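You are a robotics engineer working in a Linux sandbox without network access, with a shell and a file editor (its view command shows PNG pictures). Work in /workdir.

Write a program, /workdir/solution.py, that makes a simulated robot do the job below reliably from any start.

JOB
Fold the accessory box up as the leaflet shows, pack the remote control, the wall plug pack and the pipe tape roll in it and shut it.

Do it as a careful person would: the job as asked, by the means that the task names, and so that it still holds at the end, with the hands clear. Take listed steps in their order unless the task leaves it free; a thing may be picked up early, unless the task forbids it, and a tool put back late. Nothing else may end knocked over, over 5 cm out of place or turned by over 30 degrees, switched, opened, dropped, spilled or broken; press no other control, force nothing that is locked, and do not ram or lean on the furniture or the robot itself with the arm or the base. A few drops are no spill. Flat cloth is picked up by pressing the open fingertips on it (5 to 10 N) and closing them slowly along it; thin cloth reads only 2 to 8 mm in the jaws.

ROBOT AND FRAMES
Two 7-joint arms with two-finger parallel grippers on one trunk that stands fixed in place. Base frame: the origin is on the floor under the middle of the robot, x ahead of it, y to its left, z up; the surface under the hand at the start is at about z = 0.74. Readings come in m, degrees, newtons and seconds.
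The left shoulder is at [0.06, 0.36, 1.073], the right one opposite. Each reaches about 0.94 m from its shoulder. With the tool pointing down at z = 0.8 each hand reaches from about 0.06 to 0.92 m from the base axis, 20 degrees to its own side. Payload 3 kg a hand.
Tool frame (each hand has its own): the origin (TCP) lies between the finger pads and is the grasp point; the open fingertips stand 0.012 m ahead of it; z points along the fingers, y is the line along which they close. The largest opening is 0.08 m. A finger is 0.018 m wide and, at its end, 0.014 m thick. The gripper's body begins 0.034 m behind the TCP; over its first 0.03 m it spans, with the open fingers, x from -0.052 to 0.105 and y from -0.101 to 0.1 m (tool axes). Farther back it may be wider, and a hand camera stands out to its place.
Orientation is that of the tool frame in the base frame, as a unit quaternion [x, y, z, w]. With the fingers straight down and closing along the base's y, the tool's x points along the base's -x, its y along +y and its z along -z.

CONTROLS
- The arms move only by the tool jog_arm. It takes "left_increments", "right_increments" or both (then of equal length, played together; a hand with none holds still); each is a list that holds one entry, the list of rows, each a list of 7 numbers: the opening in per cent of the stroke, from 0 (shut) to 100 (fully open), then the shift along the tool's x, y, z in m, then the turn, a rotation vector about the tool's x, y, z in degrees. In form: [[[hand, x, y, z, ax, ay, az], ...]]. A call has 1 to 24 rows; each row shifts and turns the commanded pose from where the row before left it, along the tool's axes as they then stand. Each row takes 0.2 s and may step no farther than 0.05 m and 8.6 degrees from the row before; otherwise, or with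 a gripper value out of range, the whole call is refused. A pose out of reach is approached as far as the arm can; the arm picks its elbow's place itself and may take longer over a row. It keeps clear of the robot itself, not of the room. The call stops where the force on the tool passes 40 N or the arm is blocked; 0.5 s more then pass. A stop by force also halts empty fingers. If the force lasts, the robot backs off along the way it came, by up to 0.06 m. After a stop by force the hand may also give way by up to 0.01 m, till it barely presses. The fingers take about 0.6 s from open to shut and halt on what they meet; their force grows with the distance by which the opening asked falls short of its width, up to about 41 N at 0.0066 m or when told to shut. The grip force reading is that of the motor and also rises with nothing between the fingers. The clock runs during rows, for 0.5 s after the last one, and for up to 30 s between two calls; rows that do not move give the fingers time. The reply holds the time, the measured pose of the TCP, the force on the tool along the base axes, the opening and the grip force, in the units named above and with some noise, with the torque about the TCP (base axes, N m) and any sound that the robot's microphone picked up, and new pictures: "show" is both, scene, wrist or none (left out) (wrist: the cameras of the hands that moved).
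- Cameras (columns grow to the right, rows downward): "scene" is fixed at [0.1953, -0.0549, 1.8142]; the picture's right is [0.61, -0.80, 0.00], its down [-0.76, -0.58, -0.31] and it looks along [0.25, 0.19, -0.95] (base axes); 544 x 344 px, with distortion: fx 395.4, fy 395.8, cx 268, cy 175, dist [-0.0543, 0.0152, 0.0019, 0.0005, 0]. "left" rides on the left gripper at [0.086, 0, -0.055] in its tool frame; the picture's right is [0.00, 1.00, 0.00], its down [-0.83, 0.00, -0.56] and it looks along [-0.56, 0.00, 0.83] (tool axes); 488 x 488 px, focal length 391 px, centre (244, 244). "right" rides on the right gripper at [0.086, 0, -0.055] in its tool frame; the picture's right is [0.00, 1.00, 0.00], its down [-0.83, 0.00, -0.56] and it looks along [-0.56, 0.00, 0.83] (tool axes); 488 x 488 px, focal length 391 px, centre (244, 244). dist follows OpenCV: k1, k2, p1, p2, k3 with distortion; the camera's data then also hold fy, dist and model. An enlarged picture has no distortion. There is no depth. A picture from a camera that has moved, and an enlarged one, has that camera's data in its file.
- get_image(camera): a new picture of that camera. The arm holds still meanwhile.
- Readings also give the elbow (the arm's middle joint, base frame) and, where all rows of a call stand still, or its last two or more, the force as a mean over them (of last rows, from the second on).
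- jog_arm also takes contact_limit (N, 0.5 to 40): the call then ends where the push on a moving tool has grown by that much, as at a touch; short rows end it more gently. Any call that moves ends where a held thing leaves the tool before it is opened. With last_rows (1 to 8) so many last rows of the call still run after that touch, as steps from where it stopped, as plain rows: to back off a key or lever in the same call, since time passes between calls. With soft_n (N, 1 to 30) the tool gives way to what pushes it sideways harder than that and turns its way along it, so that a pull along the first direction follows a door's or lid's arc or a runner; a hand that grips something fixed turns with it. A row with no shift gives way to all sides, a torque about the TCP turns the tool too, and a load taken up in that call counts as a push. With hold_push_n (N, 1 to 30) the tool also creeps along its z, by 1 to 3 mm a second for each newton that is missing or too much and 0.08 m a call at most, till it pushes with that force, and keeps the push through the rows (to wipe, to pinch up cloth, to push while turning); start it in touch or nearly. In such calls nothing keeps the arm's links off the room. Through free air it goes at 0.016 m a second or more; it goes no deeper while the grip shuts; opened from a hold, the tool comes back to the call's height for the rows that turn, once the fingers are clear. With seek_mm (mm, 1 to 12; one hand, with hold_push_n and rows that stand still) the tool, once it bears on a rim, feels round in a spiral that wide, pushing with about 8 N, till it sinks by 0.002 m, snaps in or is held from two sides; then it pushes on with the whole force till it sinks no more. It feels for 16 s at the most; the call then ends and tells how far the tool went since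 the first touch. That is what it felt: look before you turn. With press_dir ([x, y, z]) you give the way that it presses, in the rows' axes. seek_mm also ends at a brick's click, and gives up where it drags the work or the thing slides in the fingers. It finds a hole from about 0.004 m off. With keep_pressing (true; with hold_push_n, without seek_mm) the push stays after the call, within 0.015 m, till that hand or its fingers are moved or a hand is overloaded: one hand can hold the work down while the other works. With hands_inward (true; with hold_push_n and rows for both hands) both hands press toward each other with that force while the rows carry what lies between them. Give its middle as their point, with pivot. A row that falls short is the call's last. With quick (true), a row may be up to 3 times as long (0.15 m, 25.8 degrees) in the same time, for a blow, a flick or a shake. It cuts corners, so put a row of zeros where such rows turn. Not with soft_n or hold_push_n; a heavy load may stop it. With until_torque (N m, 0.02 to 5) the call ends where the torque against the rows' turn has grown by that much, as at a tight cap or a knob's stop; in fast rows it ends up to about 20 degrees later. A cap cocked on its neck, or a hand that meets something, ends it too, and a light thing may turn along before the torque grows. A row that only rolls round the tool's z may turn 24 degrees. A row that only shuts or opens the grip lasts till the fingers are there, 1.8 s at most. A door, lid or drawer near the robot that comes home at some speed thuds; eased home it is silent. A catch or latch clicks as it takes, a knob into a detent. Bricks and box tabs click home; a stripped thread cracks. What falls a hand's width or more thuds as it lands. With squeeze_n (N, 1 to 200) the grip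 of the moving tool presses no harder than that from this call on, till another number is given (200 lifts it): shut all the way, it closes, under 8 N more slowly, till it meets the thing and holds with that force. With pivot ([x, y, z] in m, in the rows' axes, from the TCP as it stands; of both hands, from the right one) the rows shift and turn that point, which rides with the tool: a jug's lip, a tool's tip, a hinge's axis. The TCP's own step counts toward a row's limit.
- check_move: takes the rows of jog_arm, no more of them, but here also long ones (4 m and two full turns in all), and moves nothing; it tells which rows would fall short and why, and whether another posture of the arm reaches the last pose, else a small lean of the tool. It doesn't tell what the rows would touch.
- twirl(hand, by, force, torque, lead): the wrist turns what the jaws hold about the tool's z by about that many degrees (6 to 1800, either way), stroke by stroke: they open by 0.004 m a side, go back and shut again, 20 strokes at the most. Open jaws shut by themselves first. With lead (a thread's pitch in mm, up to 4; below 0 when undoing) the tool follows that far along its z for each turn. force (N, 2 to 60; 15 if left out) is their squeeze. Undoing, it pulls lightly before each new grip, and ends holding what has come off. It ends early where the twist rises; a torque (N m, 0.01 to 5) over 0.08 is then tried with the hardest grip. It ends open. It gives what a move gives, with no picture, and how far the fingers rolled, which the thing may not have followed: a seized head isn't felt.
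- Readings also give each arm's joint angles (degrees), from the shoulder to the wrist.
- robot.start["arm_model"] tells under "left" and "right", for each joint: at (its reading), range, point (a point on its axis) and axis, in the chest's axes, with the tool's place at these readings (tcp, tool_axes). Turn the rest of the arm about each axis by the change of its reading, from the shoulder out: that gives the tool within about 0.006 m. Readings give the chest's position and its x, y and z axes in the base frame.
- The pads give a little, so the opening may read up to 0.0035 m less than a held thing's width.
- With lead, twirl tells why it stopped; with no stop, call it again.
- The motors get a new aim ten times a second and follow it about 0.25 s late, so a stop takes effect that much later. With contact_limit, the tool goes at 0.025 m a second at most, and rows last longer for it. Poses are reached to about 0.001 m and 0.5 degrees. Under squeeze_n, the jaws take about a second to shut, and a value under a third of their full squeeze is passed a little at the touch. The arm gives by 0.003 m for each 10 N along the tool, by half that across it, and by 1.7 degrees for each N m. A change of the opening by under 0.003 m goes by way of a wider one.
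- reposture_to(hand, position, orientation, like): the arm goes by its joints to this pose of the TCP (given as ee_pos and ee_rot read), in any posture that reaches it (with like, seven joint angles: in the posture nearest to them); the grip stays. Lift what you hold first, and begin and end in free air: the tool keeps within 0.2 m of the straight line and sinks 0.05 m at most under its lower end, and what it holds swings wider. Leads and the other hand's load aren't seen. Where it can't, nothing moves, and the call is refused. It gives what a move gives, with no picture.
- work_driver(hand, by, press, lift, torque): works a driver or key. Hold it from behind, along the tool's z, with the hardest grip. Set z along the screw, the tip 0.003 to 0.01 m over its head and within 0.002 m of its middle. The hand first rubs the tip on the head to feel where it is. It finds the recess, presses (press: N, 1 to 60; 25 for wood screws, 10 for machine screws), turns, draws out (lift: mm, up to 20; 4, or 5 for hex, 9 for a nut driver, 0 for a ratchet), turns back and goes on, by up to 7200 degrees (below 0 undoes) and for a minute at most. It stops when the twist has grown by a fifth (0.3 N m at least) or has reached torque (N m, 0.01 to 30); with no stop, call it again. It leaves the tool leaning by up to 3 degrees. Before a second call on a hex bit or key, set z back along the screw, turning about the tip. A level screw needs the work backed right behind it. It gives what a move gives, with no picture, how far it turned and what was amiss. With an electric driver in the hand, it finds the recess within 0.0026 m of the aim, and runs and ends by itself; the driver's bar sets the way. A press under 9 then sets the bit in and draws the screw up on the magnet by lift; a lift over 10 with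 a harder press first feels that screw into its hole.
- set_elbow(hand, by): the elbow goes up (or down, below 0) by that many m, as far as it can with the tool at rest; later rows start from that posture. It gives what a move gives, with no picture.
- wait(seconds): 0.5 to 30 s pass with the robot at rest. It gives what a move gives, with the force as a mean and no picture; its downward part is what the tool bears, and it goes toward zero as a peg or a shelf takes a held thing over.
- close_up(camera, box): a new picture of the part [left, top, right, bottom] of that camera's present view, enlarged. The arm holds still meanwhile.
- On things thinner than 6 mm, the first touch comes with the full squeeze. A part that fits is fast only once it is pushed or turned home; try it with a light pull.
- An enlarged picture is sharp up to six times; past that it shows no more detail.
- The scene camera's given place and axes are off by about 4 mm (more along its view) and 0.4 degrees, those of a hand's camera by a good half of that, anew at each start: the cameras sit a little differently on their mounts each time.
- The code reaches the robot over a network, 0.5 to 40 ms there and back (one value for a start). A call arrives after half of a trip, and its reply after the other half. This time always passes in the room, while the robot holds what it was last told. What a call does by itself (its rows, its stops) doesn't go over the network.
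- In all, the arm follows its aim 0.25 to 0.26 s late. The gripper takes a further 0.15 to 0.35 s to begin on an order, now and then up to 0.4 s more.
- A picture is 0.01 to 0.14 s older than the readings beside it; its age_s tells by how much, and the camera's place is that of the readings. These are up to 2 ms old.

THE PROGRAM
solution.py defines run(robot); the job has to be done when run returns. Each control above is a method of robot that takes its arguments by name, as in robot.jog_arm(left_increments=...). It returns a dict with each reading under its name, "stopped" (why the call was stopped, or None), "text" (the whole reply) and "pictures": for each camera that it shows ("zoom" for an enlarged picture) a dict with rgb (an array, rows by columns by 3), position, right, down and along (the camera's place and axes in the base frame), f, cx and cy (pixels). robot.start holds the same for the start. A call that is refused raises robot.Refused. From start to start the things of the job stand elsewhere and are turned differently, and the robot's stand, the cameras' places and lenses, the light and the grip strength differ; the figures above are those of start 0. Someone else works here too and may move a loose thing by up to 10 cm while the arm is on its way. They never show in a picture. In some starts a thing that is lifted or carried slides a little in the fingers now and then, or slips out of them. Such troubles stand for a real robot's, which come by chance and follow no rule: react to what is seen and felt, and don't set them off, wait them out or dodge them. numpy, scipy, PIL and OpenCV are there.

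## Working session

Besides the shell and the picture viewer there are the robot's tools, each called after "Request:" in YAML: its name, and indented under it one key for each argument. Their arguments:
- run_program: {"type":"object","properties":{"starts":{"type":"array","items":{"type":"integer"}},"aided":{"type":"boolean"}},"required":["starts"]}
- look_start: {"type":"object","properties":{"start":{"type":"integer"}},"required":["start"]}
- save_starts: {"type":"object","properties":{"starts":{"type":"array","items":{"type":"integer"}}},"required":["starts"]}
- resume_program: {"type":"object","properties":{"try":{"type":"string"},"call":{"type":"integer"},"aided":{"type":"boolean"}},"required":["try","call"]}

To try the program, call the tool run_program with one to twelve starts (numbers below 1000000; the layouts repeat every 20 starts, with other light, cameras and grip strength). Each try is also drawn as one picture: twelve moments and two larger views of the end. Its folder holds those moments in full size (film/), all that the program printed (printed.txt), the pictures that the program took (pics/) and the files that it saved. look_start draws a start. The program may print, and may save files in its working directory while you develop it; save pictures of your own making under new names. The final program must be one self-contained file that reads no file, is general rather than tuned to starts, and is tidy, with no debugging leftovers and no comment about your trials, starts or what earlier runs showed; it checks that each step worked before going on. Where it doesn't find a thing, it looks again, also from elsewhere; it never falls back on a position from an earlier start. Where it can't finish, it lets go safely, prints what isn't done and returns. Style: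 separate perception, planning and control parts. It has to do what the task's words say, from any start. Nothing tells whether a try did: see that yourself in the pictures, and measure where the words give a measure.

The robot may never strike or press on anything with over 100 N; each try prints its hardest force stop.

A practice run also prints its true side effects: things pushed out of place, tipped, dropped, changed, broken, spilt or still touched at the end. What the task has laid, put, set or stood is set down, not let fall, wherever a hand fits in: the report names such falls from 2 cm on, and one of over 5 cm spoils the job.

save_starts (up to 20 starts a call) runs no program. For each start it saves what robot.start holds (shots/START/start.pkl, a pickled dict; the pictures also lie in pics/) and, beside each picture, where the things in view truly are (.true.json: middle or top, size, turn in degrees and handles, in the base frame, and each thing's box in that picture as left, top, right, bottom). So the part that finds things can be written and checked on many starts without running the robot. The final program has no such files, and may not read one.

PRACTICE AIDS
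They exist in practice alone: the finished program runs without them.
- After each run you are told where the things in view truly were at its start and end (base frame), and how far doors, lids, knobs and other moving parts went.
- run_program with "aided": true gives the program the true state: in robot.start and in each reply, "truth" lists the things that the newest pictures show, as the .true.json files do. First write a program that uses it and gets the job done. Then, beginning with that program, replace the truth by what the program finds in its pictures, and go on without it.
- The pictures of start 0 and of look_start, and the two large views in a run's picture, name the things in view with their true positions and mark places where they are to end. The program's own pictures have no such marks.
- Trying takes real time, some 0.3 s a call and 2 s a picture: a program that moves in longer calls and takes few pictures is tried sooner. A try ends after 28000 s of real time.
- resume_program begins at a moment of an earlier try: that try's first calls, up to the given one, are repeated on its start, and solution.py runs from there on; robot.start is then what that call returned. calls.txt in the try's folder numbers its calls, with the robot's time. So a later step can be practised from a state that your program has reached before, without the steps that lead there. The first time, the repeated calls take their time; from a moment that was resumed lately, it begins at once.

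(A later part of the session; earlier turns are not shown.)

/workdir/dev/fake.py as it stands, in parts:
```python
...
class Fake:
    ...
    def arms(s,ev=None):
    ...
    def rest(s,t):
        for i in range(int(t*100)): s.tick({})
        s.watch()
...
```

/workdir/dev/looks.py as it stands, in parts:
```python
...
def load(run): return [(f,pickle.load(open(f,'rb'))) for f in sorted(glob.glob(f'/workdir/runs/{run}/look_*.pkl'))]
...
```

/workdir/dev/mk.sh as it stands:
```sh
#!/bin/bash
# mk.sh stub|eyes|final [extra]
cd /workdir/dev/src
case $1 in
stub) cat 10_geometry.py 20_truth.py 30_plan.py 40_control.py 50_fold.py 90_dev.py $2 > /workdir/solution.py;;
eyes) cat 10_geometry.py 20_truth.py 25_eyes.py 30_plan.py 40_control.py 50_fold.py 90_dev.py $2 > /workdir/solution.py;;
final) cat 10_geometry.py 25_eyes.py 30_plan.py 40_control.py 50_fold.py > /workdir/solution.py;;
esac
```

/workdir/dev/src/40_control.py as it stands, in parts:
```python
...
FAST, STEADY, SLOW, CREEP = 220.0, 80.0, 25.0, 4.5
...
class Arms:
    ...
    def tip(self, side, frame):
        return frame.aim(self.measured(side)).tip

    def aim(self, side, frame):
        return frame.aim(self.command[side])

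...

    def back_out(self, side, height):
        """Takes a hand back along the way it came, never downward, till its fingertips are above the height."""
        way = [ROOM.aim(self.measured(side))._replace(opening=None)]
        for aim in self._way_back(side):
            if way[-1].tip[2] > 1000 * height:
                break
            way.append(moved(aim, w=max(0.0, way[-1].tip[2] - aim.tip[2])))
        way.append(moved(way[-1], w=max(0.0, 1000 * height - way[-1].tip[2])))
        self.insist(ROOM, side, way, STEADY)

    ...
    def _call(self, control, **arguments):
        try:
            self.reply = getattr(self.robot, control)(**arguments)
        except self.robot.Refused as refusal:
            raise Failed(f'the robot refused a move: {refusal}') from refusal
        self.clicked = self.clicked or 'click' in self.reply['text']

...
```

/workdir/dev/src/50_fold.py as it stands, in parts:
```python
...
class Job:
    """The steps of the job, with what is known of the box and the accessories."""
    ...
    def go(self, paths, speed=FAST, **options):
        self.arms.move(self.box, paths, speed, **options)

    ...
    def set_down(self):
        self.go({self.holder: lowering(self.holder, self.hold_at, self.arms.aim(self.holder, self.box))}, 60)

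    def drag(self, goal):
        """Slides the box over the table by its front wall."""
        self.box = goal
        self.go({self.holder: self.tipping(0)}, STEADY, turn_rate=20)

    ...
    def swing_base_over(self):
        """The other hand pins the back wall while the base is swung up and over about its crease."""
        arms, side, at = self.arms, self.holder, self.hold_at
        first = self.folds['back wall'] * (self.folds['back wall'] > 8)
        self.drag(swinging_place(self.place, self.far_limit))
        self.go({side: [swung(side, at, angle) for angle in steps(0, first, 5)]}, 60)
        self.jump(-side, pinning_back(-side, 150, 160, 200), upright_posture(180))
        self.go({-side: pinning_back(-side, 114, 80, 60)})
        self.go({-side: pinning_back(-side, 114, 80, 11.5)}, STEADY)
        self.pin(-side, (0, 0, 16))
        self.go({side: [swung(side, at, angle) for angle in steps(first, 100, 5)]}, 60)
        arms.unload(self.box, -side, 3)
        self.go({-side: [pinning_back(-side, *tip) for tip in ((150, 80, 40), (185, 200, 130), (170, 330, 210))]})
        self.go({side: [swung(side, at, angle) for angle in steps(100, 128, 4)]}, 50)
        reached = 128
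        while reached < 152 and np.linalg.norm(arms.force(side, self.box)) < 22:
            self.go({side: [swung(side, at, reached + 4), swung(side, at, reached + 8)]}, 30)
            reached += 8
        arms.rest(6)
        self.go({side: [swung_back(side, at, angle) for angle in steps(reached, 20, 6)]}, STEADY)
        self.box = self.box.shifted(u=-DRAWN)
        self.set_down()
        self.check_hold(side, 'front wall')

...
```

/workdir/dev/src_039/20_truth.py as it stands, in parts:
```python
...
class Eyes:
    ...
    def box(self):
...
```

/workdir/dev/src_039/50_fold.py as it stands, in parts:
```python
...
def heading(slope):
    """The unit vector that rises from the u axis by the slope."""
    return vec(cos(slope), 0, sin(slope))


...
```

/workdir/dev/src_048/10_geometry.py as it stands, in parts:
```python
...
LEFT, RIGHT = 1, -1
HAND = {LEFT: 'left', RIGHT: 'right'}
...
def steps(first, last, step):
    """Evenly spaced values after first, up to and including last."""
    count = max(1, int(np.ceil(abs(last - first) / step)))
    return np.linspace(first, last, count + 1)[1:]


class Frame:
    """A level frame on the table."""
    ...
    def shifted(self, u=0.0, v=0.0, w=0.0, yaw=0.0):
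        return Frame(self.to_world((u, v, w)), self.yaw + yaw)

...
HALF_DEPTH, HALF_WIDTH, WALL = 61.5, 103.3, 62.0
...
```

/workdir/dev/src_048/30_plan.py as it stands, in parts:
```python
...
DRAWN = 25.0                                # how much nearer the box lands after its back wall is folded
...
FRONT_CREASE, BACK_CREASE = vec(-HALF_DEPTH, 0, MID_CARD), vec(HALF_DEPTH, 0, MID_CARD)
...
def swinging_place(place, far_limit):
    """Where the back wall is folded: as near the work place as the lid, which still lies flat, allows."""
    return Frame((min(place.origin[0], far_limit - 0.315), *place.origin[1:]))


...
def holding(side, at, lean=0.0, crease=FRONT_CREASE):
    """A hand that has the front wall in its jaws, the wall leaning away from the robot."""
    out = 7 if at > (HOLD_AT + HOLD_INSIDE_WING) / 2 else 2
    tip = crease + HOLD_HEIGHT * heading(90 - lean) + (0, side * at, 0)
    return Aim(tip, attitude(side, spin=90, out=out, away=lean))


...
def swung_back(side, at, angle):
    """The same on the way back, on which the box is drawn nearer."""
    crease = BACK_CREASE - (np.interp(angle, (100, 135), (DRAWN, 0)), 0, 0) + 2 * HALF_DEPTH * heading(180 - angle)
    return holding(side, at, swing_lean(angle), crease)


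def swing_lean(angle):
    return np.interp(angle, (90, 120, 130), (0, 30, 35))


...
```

```bash
cd /workdir; ls runs | tail -30; cat dev/lg.sh; grep -n "swing_base_over" runs/048_start104/log.txt | cut -c1-260; echo; cat runs/050*/log.txt | cut -c1-260; cat /tmp/xr.py
```

```text
046_start62
046_start63
046_start64
046_start65
046_start66
046_start67
046_start68
046_start69
046_start70
046_start71
047_start72
047_start73
047_start74
047_start75
047_start76
047_start77
047_start78
047_start79
047_start82
047_start87
048_start100
048_start101
048_start102
048_start103
048_start104
048_start105
048_start106
048_start107
049_start104
050_start104
#!/bin/bash
# lg.sh run_start first last [width]
awk -v a=$2 -v b=$3 '($1+0>=a && $1+0<=b) || ($1=="!!!" && $3+0>=a && $3+0<=b)' /workdir/runs/$1/log.txt | sed 's/ q[-0-9,]*//g; s/<[a-z_]*:[0-9]*//; s/STOPPED stopped in row/STOP/; s/the force on the tool //' | cut -c1-${4:-170}
88: 79 171.1 drag:3<swing_base_over:4 box[0,1,2]y0 fw=89 | r [-61.4,-68.6,31.1] F[-1,0,11] o2.8 q26,16,16,161,-32,-1,-16
89: 80 171.8 swing_base_over:5<fold_back_wall:3  | r [-61.5,-68.7,31.1] F[0,1,7] o2.8 q26,16,16,161,-32,-1,-16
90: 81 174.8 swing_base_over:6<fold_back_wall:3 box[0,0,2]y0 fw=90 | l [150.5,159.6,200.0] F[1,0,1] o79.4 q7,6,11,128,19,62,-171 | r [-61.4,-68.8,31.1] F[1,1,9] o2.8 q26,16,16,161,-32,-1,-16
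91: 82 176.1 swing_base_over:7<fold_back_wall:3  | l [113.2,80.2,60.5] F[-1,0,0] o0.0 q11,24,19,130,19,40,-166 | r [-61.5,-68.8,31.0] F[-1,2,9] o2.8 q26,16,16,161,-32,-1,-16
92: 83 177.4 swing_base_over:8<fold_back_wall:3  | l [113.6,80.1,11.5] F[0,1,0] o0.0 q11,31,18,129,18,35,-167 | r [-61.5,-68.8,31.0] F[-1,-1,11] o2.8 q26,16,16,161,-32,-1,-16
93: 84 179.0 pin:2<swing_base_over:9  | l [113.5,80.3,8.0] F[-1,-1,2] o0.0 q11,32,18,129,18,34,-167 | r [-61.5,-68.8,31.0] F[0,1,6] o2.8 q26,16,16,161,-32,-1,-16
94: 85 180.7 pin:3<swing_base_over:9 box[0,0,1]y0 | l [113.5,80.0,6.4] F[-3,2,11] o0.0 q11,32,18,129,18,34,-166 | r [-61.5,-68.8,31.0] F[0,0,7] o2.8 q26,16,16,161,-32,-1,-16
95: 86 182.1 pin:3<swing_base_over:9  | l [113.6,80.1,6.2] F[-4,-1,14] o0.0 q11,32,18,129,18,34,-167 | r [-61.5,-68.8,31.0] F[0,0,7] o2.8 q26,16,16,161,-32,-1,-16
96: 87 183.4 pin:3<swing_base_over:9  | l [113.5,80.0,6.1] F[-1,2,15] o0.0 q11,32,18,129,18,34,-166 | r [-61.5,-68.8,31.0] F[0,1,7] o2.8 q26,16,16,161,-32,-1,-16
97: 88 188.4 swing_base_over:10<fold_back_wall:3 box[73,-1,63]y-180t97 bw=97 fw=4 lw=1 l=1 | l [114.6,80.3,6.0] F[2,2,14] o0.0 q11,32,18,129,18,34,-166 | r [87.7,-70.5,152.2] F[0,-5,21] o2.8 q-37,16,71,139,-7,40,-51
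98: 89 189.7 swing_base_over:11<fold_back_wall:3 l=0 | l [112.6,82.2,9.7] F[0,0,0] o0.0 q11,31,18,129,18,34,-167 | r [87.9,-70.5,152.3] F[-1,-4,21] o2.8 q-37,16,71,139,-7,40,-51
99: 90 192.3 swing_base_over:12<fold_back_wall:3 box[74,-1,62]y-180t97 fw=3 | l [169.2,331.1,209.9] F[0,0,0] o0.0 q-8,4,7,128,12,68,-185 | r [88.9,-70.3,152.5] F[1,-4,19] o2.8 q-37,16,71,139,-7,40,-51
100: 91 195.2 swing_base_over:13<fold_back_wall:3 box[99,0,52]y-180t126 bw=126 fw=-1 | l [169.0,330.3,209.8] F[0,-1,0] o0.0 q-8,4,7,128,12,68,-185 | r [152.6,-69.9,124.9] F[2,0,7] o2.8 q-21,42,53,110,-10,70,-51
101: 92 196.6 swing_base_over:16<fold_back_wall:3 box[105,0,46]y-180t134 bw=134 fw=-8 | r [166.3,-69.9,113.7] F[2,0,5] o2.3 q-19,46,51,106,-11,72,-51
102: 93 197.9 swing_base_over:16<fold_back_wall:3 box[112,0,44]y-180t143 bw=138 fw=-17 l=5 rbe=-1 row=-3 | r [179.6,-69.9,103.9] F[2,-3,12] o2.4 q-18,48,50,102,-12,73,-52
103: 94 199.3 swing_base_over:16<fold_back_wall:3 box[111,0,45]y-180t161 bw=140 fw=-35 l=21 rbe=-3 | r [187.2,-69.2,88.1] F[2,0,9] o2.4 q-16,50,48,100,-13,73,-52
104: 95 205.8 swing_base_over:18<fold_back_wall:3 box[111,0,45]y-180t162 fw=-36 l=22 rbe=-4 row=-2 | r [187.4,-69.4,87.7] F[3,0,8] o2.4 q-16,50,48,100,-13,72,-52
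105: 96 211.2 swing_base_over:19<fold_back_wall:3 box[-2,0,48]y0t49 bw=67 fw=41 l=7 rbe=0 row=0 | r [-42.3,-69.9,123.8] F[1,0,1] o2.4 q-77,12,120,164,-15,18,-32
106: 97 213.0 swing_base_over:19<fold_back_wall:3 box[-20,-1,22]y0t19 fw=70 | r [-78.7,-70.7,71.9] F[0,0,1] o2.4 q-56,-8,121,162,57,12,-80
107: 98 214.9 set_down:1<swing_base_over:21 box[0,0,2]y0 fw=89 | r [-61.7,-70.0,30.5] F[0,-1,2] o2.4 q-68,-20,138,156,85,15,-101

  1 202.6   | r [187.1,-68.7,86.8] F[2,0,7] o2.6 q2,40,26,100,6,71,-65
  2 203.6   | r [187.0,-68.5,86.6] F[2,0,8] o2.6 q11,38,15,100,13,72,-69
  3 204.4   | r [187.0,-68.5,86.6] F[2,1,6] o2.6 q11,38,15,100,13,72,-69
  4 209.4   | r [-4.1,-69.3,153.6] F[0,0,0] o2.6 q22,-9,25,159,19,25,-60 STOPPED stopped in row 22 (right hand): the force on the tool passed its limit at 49 N (the readin


def run(robot):
    job = Job(robot); arms = job.arms; side = RIGHT
    def show(t):
        r = arms.reply
        print(t, r['right_joint angles'], r['right_elbow'], r['right_ft_force'], r['time'])
    job.holder, job.first_side, job.felt_table, job.far_limit = side, -side, True, 0.66
    job.place = Frame((0.4447, 0, 0.7400)); job.box = swinging_place(job.place, job.far_limit)
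    arms.command[side] = arms.command[side]._replace(opening=0)
    show('start')
    for _ in range(3):
        arms._call('set_elbow', hand='right', by=0.1); show('elbow')
    job.go({side: [swung_back(side, 70, angle) for angle in steps(152, 20, 6)]}, STEADY); show('back')
    job.box = job.box.shifted(u=-DRAWN)
    job.set_down(); show('down')
    job.drag(job.place); show('place')
```

```bash
cd /workdir; for d in runs/046_* runs/047_* runs/048_*; do echo "== $d"; grep "swing_base_over" $d/log.txt | grep -v "pin:" | tail -5 | sed -e 's/.*swing_base_over:\([0-9]*\)/\1/' | cut -c1-200 | tail -4; done | head -170
```

```text
== runs/046_start60
18<fold_back_wall:3  | r [188.5,-69.6,87.6] F[4,0,9] o2.9 q-8,50,39,91,-7,76,-57
19<fold_back_wall:3  | r [-42.5,-70.2,124.2] F[1,0,2] o3.0 q-12,-6,61,158,28,21,-66
19<fold_back_wall:3  | r [-79.0,-70.1,72.4] F[-1,0,2] o2.9 q-3,8,48,163,-8,7,-38
21  | r [-61.2,-70.8,31.0] F[-1,1,2] o3.0 q25,16,17,161,-23,-1,-26
== runs/046_start61
18<fold_back_wall:3  | r [188.4,-70.7,87.0] F[3,0,8] o2.5 q9,58,18,65,4,88,-66
19<fold_back_wall:3  | r [-41.9,-70.3,124.2] F[-1,0,2] o2.5 q11,5,27,149,9,22,-60
19<fold_back_wall:3  | r [-79.2,-70.9,72.0] F[0,0,2] o2.5 q15,11,25,154,3,11,-53
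21  | r [-61.8,-69.6,31.9] F[-2,1,5] o2.5 q22,19,18,153,-3,4,-49
== runs/046_start62
18<fold_back_wall:3  | r [188.0,-70.2,87.5] F[3,0,8] o2.5 q18,41,7,94,16,76,-72
19<fold_back_wall:3  | r [-44.0,-68.8,124.8] F[0,1,2] o2.5 q31,-4,18,160,18,19,-58
19<fold_back_wall:3  | r [-80.0,-69.1,71.4] F[0,-1,2] o2.8 q34,5,20,164,21,7,-57
21  | r [-62.0,-70.2,30.4] F[0,-1,2] o2.5 q35,15,20,163,21,-2,-58
== runs/046_start63
18<fold_back_wall:3  | l [192.9,70.3,94.4] F[9,1,18] o2.7 q8,59,21,63,2,90,-65
19<fold_back_wall:3  | l [-44.1,70.7,124.2] F[-1,1,4] o2.8 q8,5,30,149,8,22,-60
19<fold_back_wall:3  | l [-78.9,69.8,72.2] F[-1,0,2] o2.8 q13,12,27,154,1,11,-52
21  | l [-61.0,70.6,29.5] F[0,0,2] o2.8 q21,20,18,153,-6,4,-47
== runs/046_start64
18<fold_back_wall:3  | r [188.3,-70.2,85.2] F[3,0,8] o2.6 q-16,50,47,100,-13,72,-53
19<fold_back_wall:3  | r [-42.8,-70.9,123.6] F[0,0,2] o2.6 q-76,12,119,164,-18,18,-30
19<fold_back_wall:3  | l [169.2,329.7,211.2] F[0,0,1] o0.1 q-8,4,7,128,12,68,-185 | r [-78.3,-69.5,71.5] F[1,0,1] o2.6 q-7,6,57,167,-6,4,-34
21  | r [-61.6,-70.6,32.7] F[1,-1,8] o2.6 q33,14,14,165,-21,-4,-23
== runs/046_start65
18<fold_back_wall:3  | r [188.6,-69.5,86.4] F[3,0,8] o2.4 q8,54,20,74,4,84,-66
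19<fold_back_wall:3  | r [-41.9,-70.1,123.5] F[2,0,2] o2.3 q11,3,30,152,12,22,-60
19<fold_back_wall:3  | r [-78.8,-70.6,70.2] F[0,0,1] o2.3 q15,10,27,156,4,10,-52
21  | r [-61.6,-71.0,30.4] F[0,0,1] o2.5 q23,18,18,156,-2,2,-47
== runs/046_start66
18<fold_back_wall:3  | r [186.5,-69.1,87.9] F[4,0,9] o2.8 q11,47,14,84,10,80,-69
19<fold_back_wall:3  | r [-43.1,-68.9,123.3] F[-1,-1,2] o2.8 q20,-0,24,156,16,20,-60
19<fold_back_wall:3  | r [-79.3,-71.4,71.2] F[0,0,2] o2.8 q22,7,25,160,13,8,-56
21  | r [-62.0,-70.5,30.9] F[0,0,3] o2.8 q29,16,18,160,7,-0,-51
== runs/046_start67
18<fold_back_wall:3  | r [188.0,-70.2,87.5] F[4,-1,9] o2.8 q25,40,-2,95,22,77,-76
19<fold_back_wall:3  | l [169.6,329.7,210.7] F[0,0,0] o0.0 q-8,8,7,124,12,69,-185 | r [-43.1,-69.6,124.8] F[-1,0,2] o2.8 q42,-5,6,161,16,19,-56
19<fold_back_wall:3  | r [-79.8,-70.1,71.8] F[0,-1,1] o2.8 q46,4,10,164,27,6,-61
21  | r [-61.8,-70.1,29.9] F[0,0,4] o2.8 q39,15,19,162,36,-2,-69
== runs/046_start68
18<fold_back_wall:3  | r [193.8,-70.9,93.3] F[11,-3,19] o2.7 q12,48,12,80,11,82,-69
19<fold_back_wall:3  | r [-42.2,-70.7,123.2] F[-1,0,3] o2.7 q22,0,22,155,15,20,-61
19<fold_back_wall:3  | r [-79.8,-70.6,72.3] F[0,0,2] o2.6 q24,8,23,159,14,8,-57
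21  | r [-62.4,-70.4,32.1] F[0,-1,6] o2.6 q29,16,17,159,9,1,-53
== runs/046_start69
18<fold_back_wall:3  | r [187.2,-69.7,87.1] F[3,0,8] o3.1 q20,38,5,99,18,74,-73
19<fold_back_wall:3  | r [-43.0,-70.5,123.4] F[-1,0,3] o3.0 q35,-6,16,163,20,18,-58
19<fold_back_wall:3  | r [-79.9,-70.9,71.7] F[0,-1,2] o3.0 q38,3,20,166,26,6,-58
21  | r [-62.2,-70.8,30.2] F[-1,0,2] o3.0 q36,14,22,164,28,-4,-60
== runs/046_start70
18<fold_back_wall:3  | r [188.2,-70.5,87.0] F[3,-1,9] o2.8 q17,50,6,77,15,84,-71
19<fold_back_wall:3  | r [-43.2,-70.1,124.7] F[0,-1,3] o2.8 q29,1,13,153,14,21,-61
19<fold_back_wall:3  | r [-79.6,-70.2,71.8] F[0,0,1] o2.8 q31,8,15,158,16,10,-60
21  | r [-62.0,-70.6,30.4] F[0,0,1] o2.8 q32,17,15,157,15,2,-59
== runs/046_start71
18<fold_back_wall:3  | l [188.3,70.3,89.3] F[3,0,9] o2.7 q10,59,18,63,5,90,-66
19<fold_back_wall:3  | l [-44.5,71.1,124.9] F[0,1,3] o2.6 q14,5,24,149,10,23,-61
19<fold_back_wall:3  | l [-79.0,69.7,72.5] F[-2,1,1] o2.6 q18,12,23,153,5,12,-55
21  | l [-61.3,70.2,31.7] F[0,0,2] o2.6 q23,19,17,152,0,5,-52
== runs/047_start72
18<fold_back_wall:3  | r [187.7,-68.8,86.9] F[3,0,8] o2.7 q-7,42,37,104,-1,69,-59
19<fold_back_wall:3  | r [-43.1,-70.8,123.9] F[0,0,2] o2.7 q1,-13,58,164,42,22,-70
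19<fold_back_wall:3  | r [-80.3,-70.3,71.6] F[0,1,1] o2.7 q-2,4,60,169,12,3,-45
21  | r [-61.3,-70.7,30.5] F[0,0,1] o2.7 q37,13,16,167,-6,-6,-32
== runs/047_start73
18<fold_back_wall:3  | l [192.5,70.0,94.6] F[11,0,21] o2.6 q8,59,20,62,2,90,-65
19<fold_back_wall:3  | l [-42.8,69.0,124.7] F[0,-1,3] o2.6 q8,6,30,148,8,23,-59
19<fold_back_wall:3  | l [-79.3,70.6,71.5] F[0,1,2] o2.6 q13,12,27,153,1,11,-52
21  | l [-61.6,70.4,30.1] F[-2,0,2] o2.6 q20,20,18,152,-5,4,-48
== runs/047_start74
18<fold_back_wall:3  | r [191.5,-70.1,94.5] F[10,0,19] o2.8 q7,54,21,72,4,85,-65
19<fold_back_wall:3  | r [-42.5,-69.6,125.7] F[0,1,4] o2.8 q10,3,31,152,11,22,-60
19<fold_back_wall:3  | r [-79.9,-70.1,72.9] F[-1,0,2] o2.8 q14,10,28,156,3,10,-52
21  | r [-62.3,-70.2,29.8] F[-1,0,2] o2.8 q23,18,18,155,-4,2,-46
== runs/047_start75
18<fold_back_wall:3  | r [188.0,-69.9,87.6] F[3,0,9] o2.9 q22,47,-0,82,19,83,-74
19<fold_back_wall:3  | r [-42.8,-69.7,124.7] F[0,0,1] o2.9 q37,-0,7,155,15,21,-60
19<fold_back_wall:3  | r [-78.1,-69.1,70.7] F[0,-1,1] o2.9 q38,8,10,159,21,9,-62
21  | r [-61.0,-70.0,30.5] F[0,1,2] o2.9 q38,16,13,157,29,2,-68
== runs/047_start76
16<fold_back_wall:3  | l [188.4,69.5,86.6] F[3,0,9] o2.9 q4,40,24,99,7,72,-65
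18<fold_back_wall:3  | l [188.2,69.7,86.2] F[3,0,8] o2.9 q4,40,24,99,7,72,-65
19<fold_back_wall:3  | l [-17.8,69.7,153.2] F[1,0,0] o2.9 q13,-11,36,159,26,27,-64 | r [170.2,-328.6,209.4] F[1,-1,0] o0.1 q-8,5,7,127,12,68,-185 STOPPED stopped in row 23 (left hand): the force on th
!!! FAIL 104 ['swing_base_over', 'go'] stopped in row 23 (left hand): the force on the tool passed its limit at 42 N (the readings are from
== runs/047_start77
18<fold_back_wall:3  | r [188.3,-69.3,88.4] F[4,-1,9] o2.9 q22,49,-0,78,19,84,-74
19<fold_back_wall:3  | r [-42.1,-69.9,124.5] F[0,0,3] o2.9 q37,1,6,154,14,21,-60
19<fold_back_wall:3  | r [-79.0,-71.3,71.5] F[0,1,1] o2.9 q38,8,9,158,20,10,-62
21  | r [-61.9,-70.8,30.8] F[0,0,1] o2.9 q38,16,12,156,28,2,-68
== runs/047_start78
18<fold_back_wall:3  | l [191.9,70.9,94.6] F[11,2,21] o2.6 q8,59,20,62,3,90,-66
19<fold_back_wall:3  | l [-44.1,69.2,125.0] F[-1,0,1] o2.7 q10,5,29,148,8,23,-59
19<fold_back_wall:3  | l [-78.5,69.4,73.4] F[0,2,1] o2.4 q14,12,26,153,2,12,-53
21  | l [-61.1,70.1,30.7] F[0,0,0] o2.4 q21,19,18,152,-5,4,-48
== runs/047_start79
18<fold_back_wall:3  | l [188.8,68.7,88.2] F[4,0,9] o2.7 q-22,56,56,100,-21,74,-47
19<fold_back_wall:3  | l [-42.8,69.6,124.9] F[0,0,1] o2.7 q-67,17,107,162,-32,21,-20
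19<fold_back_wall:3  | l [-79.0,71.2,72.1] F[-1,0,1] o2.7 q-17,7,63,167,-21,5,-24
21  | l [-61.9,71.4,30.0] F[1,-1,2] o2.7 q33,15,10,164,-37,-4,-10
== runs/047_start82
18<fold_back_wall:3  | r [187.6,-69.4,87.3] F[3,0,8] o2.6 q18,41,7,94,16,76,-72
19<fold_back_wall:3  | r [-43.1,-70.9,124.6] F[-2,0,3] o2.6 q31,-4,17,160,19,19,-59
19<fold_back_wall:3  | r [-78.7,-71.8,72.3] F[0,0,1] o2.6 q34,4,20,164,23,7,-59
21  | r [-61.3,-70.4,32.7] F[-1,-3,8] o2.6 q34,14,20,162,23,-2,-59
== runs/047_start87
18<fold_back_wall:3  | r [193.4,-71.3,92.9] F[11,-1,20] o2.9 q26,40,-3,94,22,77,-76
19<fold_back_wall:3  | l [168.2,330.3,209.9] F[0,0,0] o0.0 q-9,8,9,124,11,69,-184 | r [-43.4,-70.9,124.2] F[-2,0,2] o2.9 q42,-5,7,161,16,19,-57
19<fold_back_wall:3  | r [-78.6,-70.1,71.6] F[0,1,1] o2.9 q45,4,11,164,26,6,-61
21  | r [-60.8,-69.9,29.9] F[0,-1,3] o2.9 q41,15,18,161,39,-2,-71
== runs/048_start100
18<fold_back_wall:3 box[110,-1,45]y-180t164 fw=-39 | r [187.2,-69.8,85.2] F[3,1,8] o2.3 q-8,50,38,91,-7,76,-58
19<fold_back_wall:3 box[1,-1,47]y0t47 bw=67 fw=42 l=9 rbe=0 row=0 | r [-41.9,-70.4,121.7] F[1,0,1] o2.3 q-13,-5,61,158,26,20,-66
19<fold_back_wall:3 box[-21,-2,21]y0t19 fw=70 | r [-80.4,-71.2,70.5] F[0,0,2] o2.3 q-2,8,46,163,-9,6,-37
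21 box[1,-1,1]y0 fw=89 | r [-61.5,-70.2,31.1] F[-1,-2,11] o2.4 q25,16,17,161,-24,-2,-25
== runs/048_start101
18<fold_back_wall:3 bw=140 fw=-34 l=21 rbe=-4 row=-2 | r [187.6,-70.0,88.6] F[3,0,8] o2.8 q8,56,19,69,5,87,-66
19<fold_back_wall:3 box[-3,-1,49]y0t50 bw=67 fw=40 l=7 rbe=0 row=0 | l [171.8,328.2,212.2] F[0,0,0] o0.0 q-10,21,10,105,9,75,-181 | r [-43.3,-70.8,124.6] F[-1,-1,1] o2.8 q11,4,28,150,10,22,-60
19<fold_back_wall:3 box[-21,0,23]y0t20 fw=70 | r [-79.7,-70.3,71.6] F[1,1,1] o2.8 q15,11,26,155,4,11,-53
21 box[1,-1,2]y0 fw=89 | r [-61.9,-70.5,30.1] F[0,0,2] o2.8 q22,19,18,154,-2,4,-49
== runs/048_start102
18<fold_back_wall:3 box[113,0,45]y-180t163 fw=-37 l=23 rbe=-4 | r [188.5,-69.9,85.6] F[3,0,8] o2.4 q18,41,6,94,17,76,-72
19<fold_back_wall:3 box[-1,-1,49]y0t49 bw=67 fw=40 l=8 rbe=0 row=0 | r [-41.5,-70.1,123.1] F[-2,-2,4] o2.4 q32,-4,17,160,18,19,-59
19<fold_back_wall:3 box[-20,-1,22]y0t19 fw=70 | r [-78.7,-70.1,70.1] F[-2,-1,2] o2.4 q34,5,20,164,22,6,-58
21 box[1,0,2]y0 bw=68 fw=89 | r [-61.7,-69.7,29.5] F[-1,-1,2] o2.4 q35,15,20,162,22,-3,-58
== runs/048_start103
18<fold_back_wall:3 fw=-35 lbe=-4 low=-2 | l [187.7,70.6,88.0] F[3,0,9] o2.7 q9,58,18,65,4,89,-66
19<fold_back_wall:3 box[-2,0,48]y0t49 bw=67 fw=41 lbe=0 low=0 l=7 | l [-42.5,69.5,123.4] F[1,1,2] o2.7 q11,5,27,149,8,22,-59
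19<fold_back_wall:3 box[-21,0,23]y0t20 fw=69 | l [-79.1,68.7,73.3] F[0,0,1] o2.7 q15,11,25,153,3,12,-53
21 box[0,0,2]y0 fw=89 | l [-61.4,69.8,31.0] F[0,0,2] o2.7 q22,19,18,153,-3,4,-49
== runs/048_start104
18<fold_back_wall:3 box[111,0,45]y-180t162 fw=-36 l=22 rbe=-4 row=-2 | r [187.4,-69.4,87.7] F[3,0,8] o2.4 q-16,50,48,100,-13,72,-52
19<fold_back_wall:3 box[-2,0,48]y0t49 bw=67 fw=41 l=7 rbe=0 row=0 | r [-42.3,-69.9,123.8] F[1,0,1] o2.4 q-77,12,120,164,-15,18,-32
19<fold_back_wall:3 box[-20,-1,22]y0t19 fw=70 | r [-78.7,-70.7,71.9] F[0,0,1] o2.4 q-56,-8,121,162,57,12,-80
21 box[0,0,2]y0 fw=89 | r [-61.7,-70.0,30.5] F[0,-1,2] o2.4 q-68,-20,138,156,85,15,-101
== runs/048_start105
18<fold_back_wall:3 box[113,0,45]y-180t161 fw=-35 l=21 rbe=-4 row=-2 | r [187.9,-70.6,88.2] F[3,0,9] o2.5 q8,53,19,74,5,84,-66
19<fold_back_wall:3 box[-3,1,48]y0t49 bw=67 fw=40 l=7 rbe=0 row=0 | r [-43.4,-70.5,123.5] F[-2,0,2] o2.5 q12,2,28,152,12,21,-60
19<fold_back_wall:3 box[-21,0,23]y0t20 fw=69 | r [-79.0,-70.8,72.1] F[0,-1,2] o2.5 q16,10,26,157,5,10,-53
21 box[0,1,1]y0 fw=89 | r [-61.4,-70.1,30.0] F[-2,0,6] o2.5 q24,18,17,156,-2,2,-48
== runs/048_start106
18<fold_back_wall:3 box[110,0,45]y-179t162 fw=-36 rbe=-4 | r [187.9,-69.9,87.9] F[3,-1,9] o2.7 q11,47,15,84,10,80,-68
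19<fold_back_wall:3 box[-3,0,49]y0t49 bw=67 fw=40 lbe=0 l=8 rbe=0 row=0 | r [-43.6,-70.7,124.8] F[0,-1,3] o2.6 q19,-1,25,156,16,20,-61
19<fold_back_wall:3 box[-22,1,22]y0t19 fw=70 | r [-80.2,-69.8,72.1] F[0,0,2] o2.6 q22,7,26,160,12,8,-54
21 box[0,0,1]y0 bw=68 fw=89 | r [-61.5,-70.7,30.9] F[-2,-1,7] o2.6 q28,16,18,160,6,-0,-50
== runs/048_start107
18<fold_back_wall:3 box[119,-1,44]y-179t155 fw=-29 l=15 | r [192.5,-69.8,93.8] F[10,1,19] o2.4 q26,40,-2,94,22,78,-76
19<fold_back_wall:3 box[-2,0,49]y0t50 bw=67 fw=40 lbe=0 l=0 rbe=0 row=0 | r [-42.3,-69.7,125.6] F[0,0,2] o2.4 q41,-5,7,161,17,19,-57
19<fold_back_wall:3 box[-20,1,22]y0t19 fw=70 | r [-79.4,-69.1,71.0] F[1,0,2] o2.4 q45,4,11,164,27,6,-61
21 box[1,-1,1]y0 fw=89 | r [-61.3,-70.8,31.1] F[-2,0,6] o2.4 q38,15,20,162,36,-2,-69
```

```bash
cd /workdir/dev; cat > /tmp/xr.py <<'EOF'


def run(robot):
    job = Job(robot); arms = job.arms; side = RIGHT
    def show(t):
        r = arms.reply
        print(t, np.round(arms.tip(side, job.box), 1), np.round(arms.aim(side, job.box).tip, 1), np.round(r['right_joint angles']), r['right_elbow'], r['right_ft_force'], r['time'])
    job.holder, job.first_side, job.felt_table, job.far_limit = side, -side, True, 0.66
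    job.place = Frame((0.4447, 0, 0.7400)); job.box = swinging_place(job.place, job.far_limit)
    arms.command[side] = arms.command[side]._replace(opening=0)
    show('start')
    for _ in range(2):
        arms._call('set_elbow', hand='right', by=0.1); show('elbow')
    arms.rest(3)
    for angle in steps(152, 20, 6):
        job.go({side: swung_back(side, 70, angle)}, STEADY); show(f'back {angle:.0f}')
    job.box = job.box.shifted(u=-DRAWN)
    job.set_down(); show('down')
    job.drag(job.place); show('place')
EOF
./mk.sh eyes /tmp/xr.py; python - <<'EOF'
import pickle,glob
for f in sorted(glob.glob('/workdir/runs/048_start104/look_*.pkl'))[:12]:
    d=pickle.load(open(f,'rb')); print(f[-12:], d['where'][:2], d['box'])
EOF
sed -n 85,112p /workdir/runs/048_start104/log.txt | cut -c1-200 | tail -8; cat /workdir/runs/050*/printed.txt
```

```text
look_004.pkl ['look_over_table:4', 'survey:4'] (array([0.46, 0.  , 0.74]), 0.0)
look_007.pkl ['survey:6', 'raise_front_wall:1'] (array([0.46, 0.  , 0.74]), 0.0)
look_011.pkl ['pick_up:8', 'clear_away:5'] (array([0.35585998, 0.07219585, 0.74002404]), -2.968039618935979)
look_024.pkl ['pick_up:8', 'clear_away:5'] (array([0.35585998, 0.07219585, 0.74002404]), -2.968039618935979)
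look_038.pkl ['hover_over_blank:2', 'raise_front_wall:8'] (array([0.35585998, 0.07219585, 0.74002404]), -2.968039618935979)
look_042.pkl ['hover_over_blank:2', 'feel_table:6'] (array([0.3555861 , 0.07264609, 0.74002404]), -2.9254190121681405)
look_072.pkl ['raise_front_wall:18', 'fold_front_wall:2'] (array([0.35769203, 0.07248242, 0.74030779]), -2.932385133061758)
look_075.pkl ['lower_over_wall:2', 'grip_leaning_wall:8'] (array([0.35723592, 0.0716717 , 0.74030779]), -2.536029344381099)
look_102.pkl ['fold_back_wall:5'] (array([0.44487362, 0.        , 0.74030779]), 0.0)
look_111.pkl ['look_again:5'] (array([4.44873621e-01, 2.58323376e-04, 7.40307793e-01]), 0.0)
look_120.pkl ['look_again:5'] (array([ 4.44873621e-01, -1.48289150e-04,  7.40307793e-01]), 0.0)
look_129.pkl ['look_again:5'] (array([ 4.44873621e-01, -4.57525534e-04,  7.40307793e-01]), 0.0)
 96 211.2 swing_base_over:19<fold_back_wall:3 box[-2,0,48]y0t49 bw=67 fw=41 l=7 rbe=0 row=0 | r [-42.3,-69.9,123.8] F[1,0,1] o2.4 q-77,12,120,164,-15,18,-32
 97 213.0 swing_base_over:19<fold_back_wall:3 box[-20,-1,22]y0t19 fw=70 | r [-78.7,-70.7,71.9] F[0,0,1] o2.4 q-56,-8,121,162,57,12,-80
 98 214.9 set_down:1<swing_base_over:21 box[0,0,2]y0 fw=89 | r [-61.7,-70.0,30.5] F[0,-1,2] o2.4 q-68,-20,138,156,85,15,-101
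 99 217.1 drag:3<fold_back_wall:4 bw=68 fw=90 | r [-62.0,-70.4,30.5] F[-1,0,4] o2.4 q-80,-31,132,144,75,27,-104
100 220.4 go_to_lookout:3<go_to_lookouts:3 fw=89 l=8 | l [17.5,230.1,319.7] F[0,0,0] o0.0 q11,-22,7,141,3,60,-74 | r [-62.1,-70.2,30.5] F[-1,0,5] o2.4 q-80,-31,132,144,75,27,-105
101 221.8 go_to_lookout:5<go_to_lookouts:3  | l [17.3,229.9,320.1] F[0,0,0] o79.7 q11,-22,7,141,3,60,-74 | r [-62.1,-70.1,30.5] F[0,0,4] o2.4 q-80,-31,132,144,75,27,-105
102 222.7 fold_back_wall:5 
102 SEEN fit 0.91 bw 68/68 l 8/8 err [0.1, -0.3] 0.0
start [-16.4, 50.1, 47.9, 100.1, -12.6, 72.5, -52.4] [0.345, -0.3828, 1.2332] [3.4, -0.7, 10.2] 201.2
elbow [2.2, 40.2, 25.5, 100.5, 6.2, 71.3, -64.9] [0.3187, -0.3105, 1.2651] [1.7, -0.1, 6.7] 202.6
elbow [11.2, 38.2, 15.2, 100.3, 12.9, 72.1, -69.4] [0.309, -0.2883, 1.2706] [1.8, -0.3, 8.1] 203.6
elbow [11.2, 38.2, 15.2, 100.3, 12.9, 72.1, -69.4] [0.309, -0.2883, 1.2706] [2.3, 0.8, 6.3] 204.4
Traceback (most recent call last):
  File "solution.py", line 2069, in run
    job.go({side: [swung_back(side, 70, angle) for angle in steps(152, 20, 6)]}, STEADY); show('back')
    ~~~~~~^^^^^^^^^^^^^^^^^^^^^^^^^^^^^^^^^^^^^^^^^^^^^^^^^^^^^^^^^^^^^^^^^^^^^^^^^^^^^^
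  File "solution.py", line 1201, in go
    self.arms.move(self.box, paths, speed, **options)
    ~~~~~~~~~~~~~~^^^^^^^^^^^^^^^^^^^^^^^^^^^^^^^^^^^
  File "solution.py", line 1036, in move
    self._check([side for side in paths if np.any(np.abs(np.array(rows[side])[:, 1:]) > 1e-9)], speed)
    ~~~~~~~~~~~^^^^^^^^^^^^^^^^^^^^^^^^^^^^^^^^^^^^^^^^^^^^^^^^^^^^^^^^^^^^^^^^^^^^^^^^^^^^^^^^^^^^^^^
  File "solution.py", line 1128, in _check
    raise (Slipped if 'left the tool' in self.reply['stopped'] else Stopped)(self.reply['stopped'])
<run_path>.Stopped: stopped in row 22 (right hand): the force on the tool passed its limit at 49 N (the readings are from after the stop); the commanded pose is now the measured one
```

Request:
resume_program:
  try: "048_start104"
  call: 94
  aided: true

```text
start 104: the program crashed; ended at 225 s after 23 calls; force stops 1, the hardest at 44 N; side effects: kit box front is still touched; picture: runs/051_start104/film.png
truly, at the start (base frame, m): accessory box middle [0.356, 0.072, 0.741], turned -93.0 degrees; remote control middle [0.491, 0.435, 0.749], turned 2.0 degrees; accessory box inside top [0.36, 0.072, 0.743], turned -93.0 degrees; wall plug pack middle [0.409, -0.247, 0.751], turned 77.0 degrees; pipe tape roll middle [0.534, -0.16, 0.752], turned -155.0 degrees; accessory box right lid wing middle [0.535, -0.053, 0.741], turned to 0.0 degrees (shut 90.0, open 0.0); accessory box left back ear middle [0.454, 0.194, 0.741], turned to 0.0 degrees (shut 90.0, open 0.0); accessory box left inner wall middle [0.367, 0.276, 0.741], turned to 0.0 degrees (shut 90.0, open 0.0); accessory box left wall top middle [0.365, 0.242, 0.741], turned to 0.0 degrees (shut 90.0, open 0.0); accessory box left lid wing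 middle [0.547, 0.177, 0.741], turned to 0.0 degrees (shut 90.0, open 0.0); accessory box left outer wall middle [0.363, 0.207, 0.741], turned to 0.0 degrees (shut 90.0, open 0.0); accessory box right back ear middle [0.441, -0.06, 0.741], turned to 0.0 degrees (shut 90.0, open 0.0); accessory box tuck flap middle [0.628, 0.057, 0.741], turned to -0.0 degrees (shut 90.0, open 0.0); accessory box lid middle [0.54, 0.062, 0.741], turned to -0.0 degrees (shut 90.0, open 0.0); accessory box right inner wall middle [0.345, -0.132, 0.741], turned to 0.0 degrees (shut 90.0, open 0.0); accessory box left front ear middle [0.271, 0.204, 0.741], turned to -0.0 degrees (shut 90.0, open 0.0)
truly, at the end (base frame, m): accessory box middle [0.353, 0.001, 0.803], turned -90.0 degrees; remote control middle [0.491, 0.435, 0.749], turned 2.0 degrees; accessory box inside top [0.355, 0.001, 0.799], turned -90.0 degrees; wall plug pack middle [0.474, -0.4, 0.751], turned 77.0 degrees; pipe tape roll middle [0.635, -0.4, 0.752], turned -155.0 degrees; accessory box right front ear middle [0.343, -0.126, 0.893], turned to 0.0 degrees (shut 90.0, open 0.0); accessory box front wall middle [0.343, 0.001, 0.894], turned to 8.5 degrees (shut 90.0, open 0.0); accessory box right outer wall middle [0.352, -0.134, 0.802], turned to -1.0 degrees (shut 90.0, open 0.0); accessory box right inner wall middle [0.351, -0.203, 0.802], turned to -0.0 degrees (shut 90.0, open 0.0); accessory box right back ear middle [0.393, -0.126, 0.742], turned to 0.3 degrees (shut 90.0, open 0.0); accessory box back wall middle [0.395, 0.001, 0.742], turned to 80.3 degrees (shut 90.0, open 0.0); accessory box left front ear middle [0.343, 0.129, 0.893], turned to 0.0 degrees (shut 90.0, open 0.0); accessory box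 right lid wing middle [0.486, -0.114, 0.75], turned to 0.3 degrees (shut 90.0, open 0.0); accessory box lid middle [0.486, 0.001, 0.749], turned to 8.0 degrees (shut 90.0, open 0.0); accessory box left outer wall middle [0.353, 0.136, 0.803], turned to -0.3 degrees (shut 90.0, open 0.0); accessory box left inner wall middle [0.353, 0.206, 0.802], turned to -0.0 degrees (shut 90.0, open 0.0)
truly, parts that move: accessory box right lid wing turns from 90 (shut) to 0 (open) degrees: 0 at the start, 0 to 0.4 on the way, 0.3 at the end; accessory box left back ear turns from 90 (shut) to 0 (open) degrees: 0 at the start, 0 to 0 on the way, 0 at the end; accessory box left inner wall turns from 90 (shut) to 0 (open) degrees: 0 at the start, 0 to 0 on the way, -0 at the end; accessory box left wall top turns from 90 (shut) to 0 (open) degrees: 0 at the start, 0 to 0 on the way, 0 at the end; accessory box left lid wing turns from 90 (shut) to 0 (open) degrees: 0 at the start, 0 to 1.4 on the way, 1.3 at the end; accessory box left outer wall turns from 90 (shut) to 0 (open) degrees: 0 at the start, -0.9 to 0 on the way, -0.3 at the end; accessory box right back ear turns from 90 (shut) to 0 (open) degrees: 0 at the start, -4.4 to 0.3 on the way, 0.3 at the end; accessory box tuck flap turns from 90 (shut) to 0 (open) degrees: -0 at the start, -0 to 0.4 on the way, 0.4 at the end
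 211.5
back 128 [145.5 -70.4 115.2] [147.9 -70.  121.6] [ 11.  28.  16. 112.  15.  68. -69.] [0.2726, -0.294, 1.3143] [0.5, 0.0, 0.7] 213.4
back 122 [130.3 -69.6 123.2] [131.8 -70.  129.8] [ 12.  24.  17. 117.  15.  65. -69.] [0.2509, -0.2949, 1.331] [0.5, -1.0, 1.0] 215.4
back 116 [112.2 -69.6 130.6] [114.1 -70.  137.2] [ 12.  18.  18. 124.  16.  58. -69.] [0.2262, -0.3001, 1.3485] [0.8, 0.3, 1.5] 217.4
back 110 [ 92.6 -69.4 138.3] [ 95.3 -70.  143.4] [ 13.  12.  19. 132.  16.  50. -68.] [0.1894, -0.2987, 1.3675] [0.1, 0.3, 3.4] 219.5
back 104 [ 74.4 -69.  143.1] [ 75.9 -70.  148. ] [ 15.   7.  20. 139.  17.  43. -67.] [0.1637, -0.3032, 1.3803] [0.8, 0.9, 5.4] 220.4
back 98 [ 56.8 -69.3 148.7] [ 57.5 -70.  151. ] [ 17.   1.  22. 146.  17.  35. -65.] [0.133, -0.3058, 1.3862] [3.2, -1.9, 11.0] 221.4
back 92 [ 41.7 -69.1 152. ] [ 41.8 -70.  152.4] [ 18.  -3.  23. 152.  15.  28. -62.] [0.1084, -0.3115, 1.3904] [2.3, -2.7, 16.2] 222.3
back 86 [ 28.8 -69.2 153.6] [ 27.9 -70.  152.2] [ 19.  -5.  24. 154.  15.  25. -60.] [0.0947, -0.3136, 1.3952] [2.2, -3.0, 20.4] 223.1
back 80 [ 14.7 -69.2 154.3] [ 15.1 -70.  150.6] [ 20.  -7.  25. 156.  17.  25. -60.] [0.0836, -0.3121, 1.3965] [0.6, -3.9, 26.1] 223.8
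back 74 [  1.9 -69.  153.8] [  2.6 -70.  147.7] [ 21.  -8.  25. 158.  18.  25. -60.] [0.0762, -0.3139, 1.3948] [-2.4, -3.0, 33.3] 224.5
Traceback (most recent call last):
  File "solution.py", line 2071, in run
    job.go({side: swung_back(side, 70, angle)}, STEADY); show(f'back {angle:.0f}')
    ~~~~~~^^^^^^^^^^^^^^^^^^^^^^^^^^^^^^^^^^^^^^^^^^^^^
  File "solution.py", line 1201, in go
    self.arms.move(self.box, paths, speed, **options)
    ~~~~~~~~~~~~~~^^^^^^^^^^^^^^^^^^^^^^^^^^^^^^^^^^^
  File "solution.py", line 1036, in move
    self._check([side for side in paths if np.any(np.abs(np.array(rows[side])[:, 1:]) > 1e-9)], speed)
    ~~~~~~~~~~~^^^^^^^^^^^^^^^^^^^^^^^^^^^^^^^^^^^^^^^^^^^^^^^^^^^^^^^^^^^^^^^^^^^^^^^^^^^^^^^^^^^^^^^
  File "solution.py", line 1128, in _check
    raise (Slipped if 'left the tool' in self.reply['stopped'] else Stopped)(self.reply['stopped'])
<run_path>.Stopped: stopped in row 1 (right hand): the force on the tool passed its limit at 44 N (the readings are from after the stop); the commanded pose is now the measured one
```

```bash
cd /workdir/dev; cp -r src src_051; python - <<'EOF'
import re
p='src/40_control.py'; s=open(p).read()
s=s.replace('''    def back_out(self, side, height):''','''    def raise_elbow(self, side):
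        """Brings an elbow that has drifted outward back to its highest place; the hand stays."""
        for _ in range(2):
            self._call('set_elbow', hand=HAND[side], by=0.1)

    def back_out(self, side, height):''')
open(p,'w').write(s)
p='src/50_fold.py'; s=open(p).read()
s=s.replace('''        arms.rest(6)
        self.go({side: [swung_back''','''        arms.raise_elbow(side)
        arms.rest(4.5)
        self.go({side: [swung_back''')
open(p,'w').write(s)
p='src/30_plan.py'; s=open(p).read()
old='''    """The same on the way back, on which the box is drawn nearer."""
    crease = BACK_CREASE - (np.interp(angle, (100, 135), (DRAWN, 0)), 0, 0) + 2 * HALF_DEPTH * heading(180 - angle)
    return holding(side, at, swing_lean(angle), crease)
'''
new='''    """The same on the way back: the box is drawn nearer, and borne up so that its base cannot jam on the table."""
    drawn, spare = np.interp(angle, (100, 135), (DRAWN, 0)), np.interp(angle, (25, 45, 70, 95), (0, 5, 5, 0))
    crease = BACK_CREASE - (drawn, 0, 0) + (2 * HALF_DEPTH + spare) * heading(180 - angle)
    return holding(side, at, swing_lean(angle), crease)
'''
assert old in s
s=s.replace(old,new)
open(p,'w').write(s)
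EOF
grep -n "def \|_elbow" fake.py | head -40; cat t2.py; cat x_inject.py | head -60; python - <<'EOF'
import pickle,glob
for f in ['048_start104','046_start64']:
    d=pickle.load(open(sorted(glob.glob(f'/workdir/runs/{f}/look_*.pkl'))[0],'rb')); print(d['reply']['pictures']['scene']['position'], d['reply']['pictures']['scene']['f'])
EOF
```

```text
8:def rect(u0,u1,v0,v1): return [(u0,v0),(u1,v0),(u1,v1),(u0,v1)]
26:def f(a): return ' '.join('%.5f'%x for x in a)
27:def build(c,th,items,edge,mu):
29:    def body(n,o):
61:    def __init__(s,n=1,mu=0.45,back=31.,pose=None,edge=None,items=True,folds=None):
79:    def put(s,h,q=None):
81:    def pose(s,h): a=s.ha[h]; return s.d.qpos[a:a+3].copy(),Rot.from_quat(np.roll(s.d.qpos[a+3:a+7],-1))
82:    def force(s,h):
84:    def tick(s,poses):
95:    def watch(s):
105:    def arms(s,ev=None):
124:    def rest(s,t):
127:    def jog_arm(s,left_increments=None,right_increments=None,show=None,contact_limit=None,squeeze_n=None,quick=False,**kw):
158:    def reposture_to(s,hand,position,orientation,like=None):
167:    def contacts(s,least=3):
173:    def wait(s,seconds): s.rest(seconds); return s.reply()
174:    def snap(s): s.frames.append((s.d.time,s.tag,s.d.qpos.copy(),dict(s.q)))
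175:    def truth(s):
181:    def reply(s,stopped=None,show=None):
185:            p,R=s.pose(h); r[h+'_ee_pos']=list(p); r[h+'_ee_rot']=list(R.as_quat()); r[h+'_ft_force']=list(s.force(h).round(1)); r[h+'_moment']=[0,0,0]; r[h+'_elbow']=[.1,.3 if h=='left' else -.3,1.34]
188:    def report(s):
194:    def hulls(s):
204:    def draw(s,fr,eye,size=(400,300),foc=520,arms=True):
220:    def film(s,t0=0,t1=1e9,n=12,eye=(-.45,-.5,.35),out='/workdir/pics/m.png',cols=4,**kw):
from t import *
g=load(open(sys.argv[2]).read()); r=Fake(int(sys.argv[1])); go(r,g['run'])


# ---- DEV: fault injection ----
INJ = {'n': 0}
_squeeze, _roll = Job.squeeze_side_wall, Job.roll_inner_wall


def inj_squeeze(self, side):
    if side == self.first_side and not INJ.get('a'):
        INJ['a'] = 1
        if type(self.arms.robot).__name__ != 'Fake':
            _squeeze(self, side)
        raise Failed('INJECTED after squeeze')
    return _squeeze(self, side)


def inj_roll(self, side, way):
    if side != self.first_side and not INJ.get('b'):
        INJ['b'] = 1
        self.go({side: way}, 60)
        raise Failed('INJECTED in roll')
    return _roll(self, side, way)


Job.squeeze_side_wall, Job.roll_inner_wall = inj_squeeze, inj_roll
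[0.3546 0.8241 1.4168] 353.7
[0.0876 0.726  1.4366] 357.7
```

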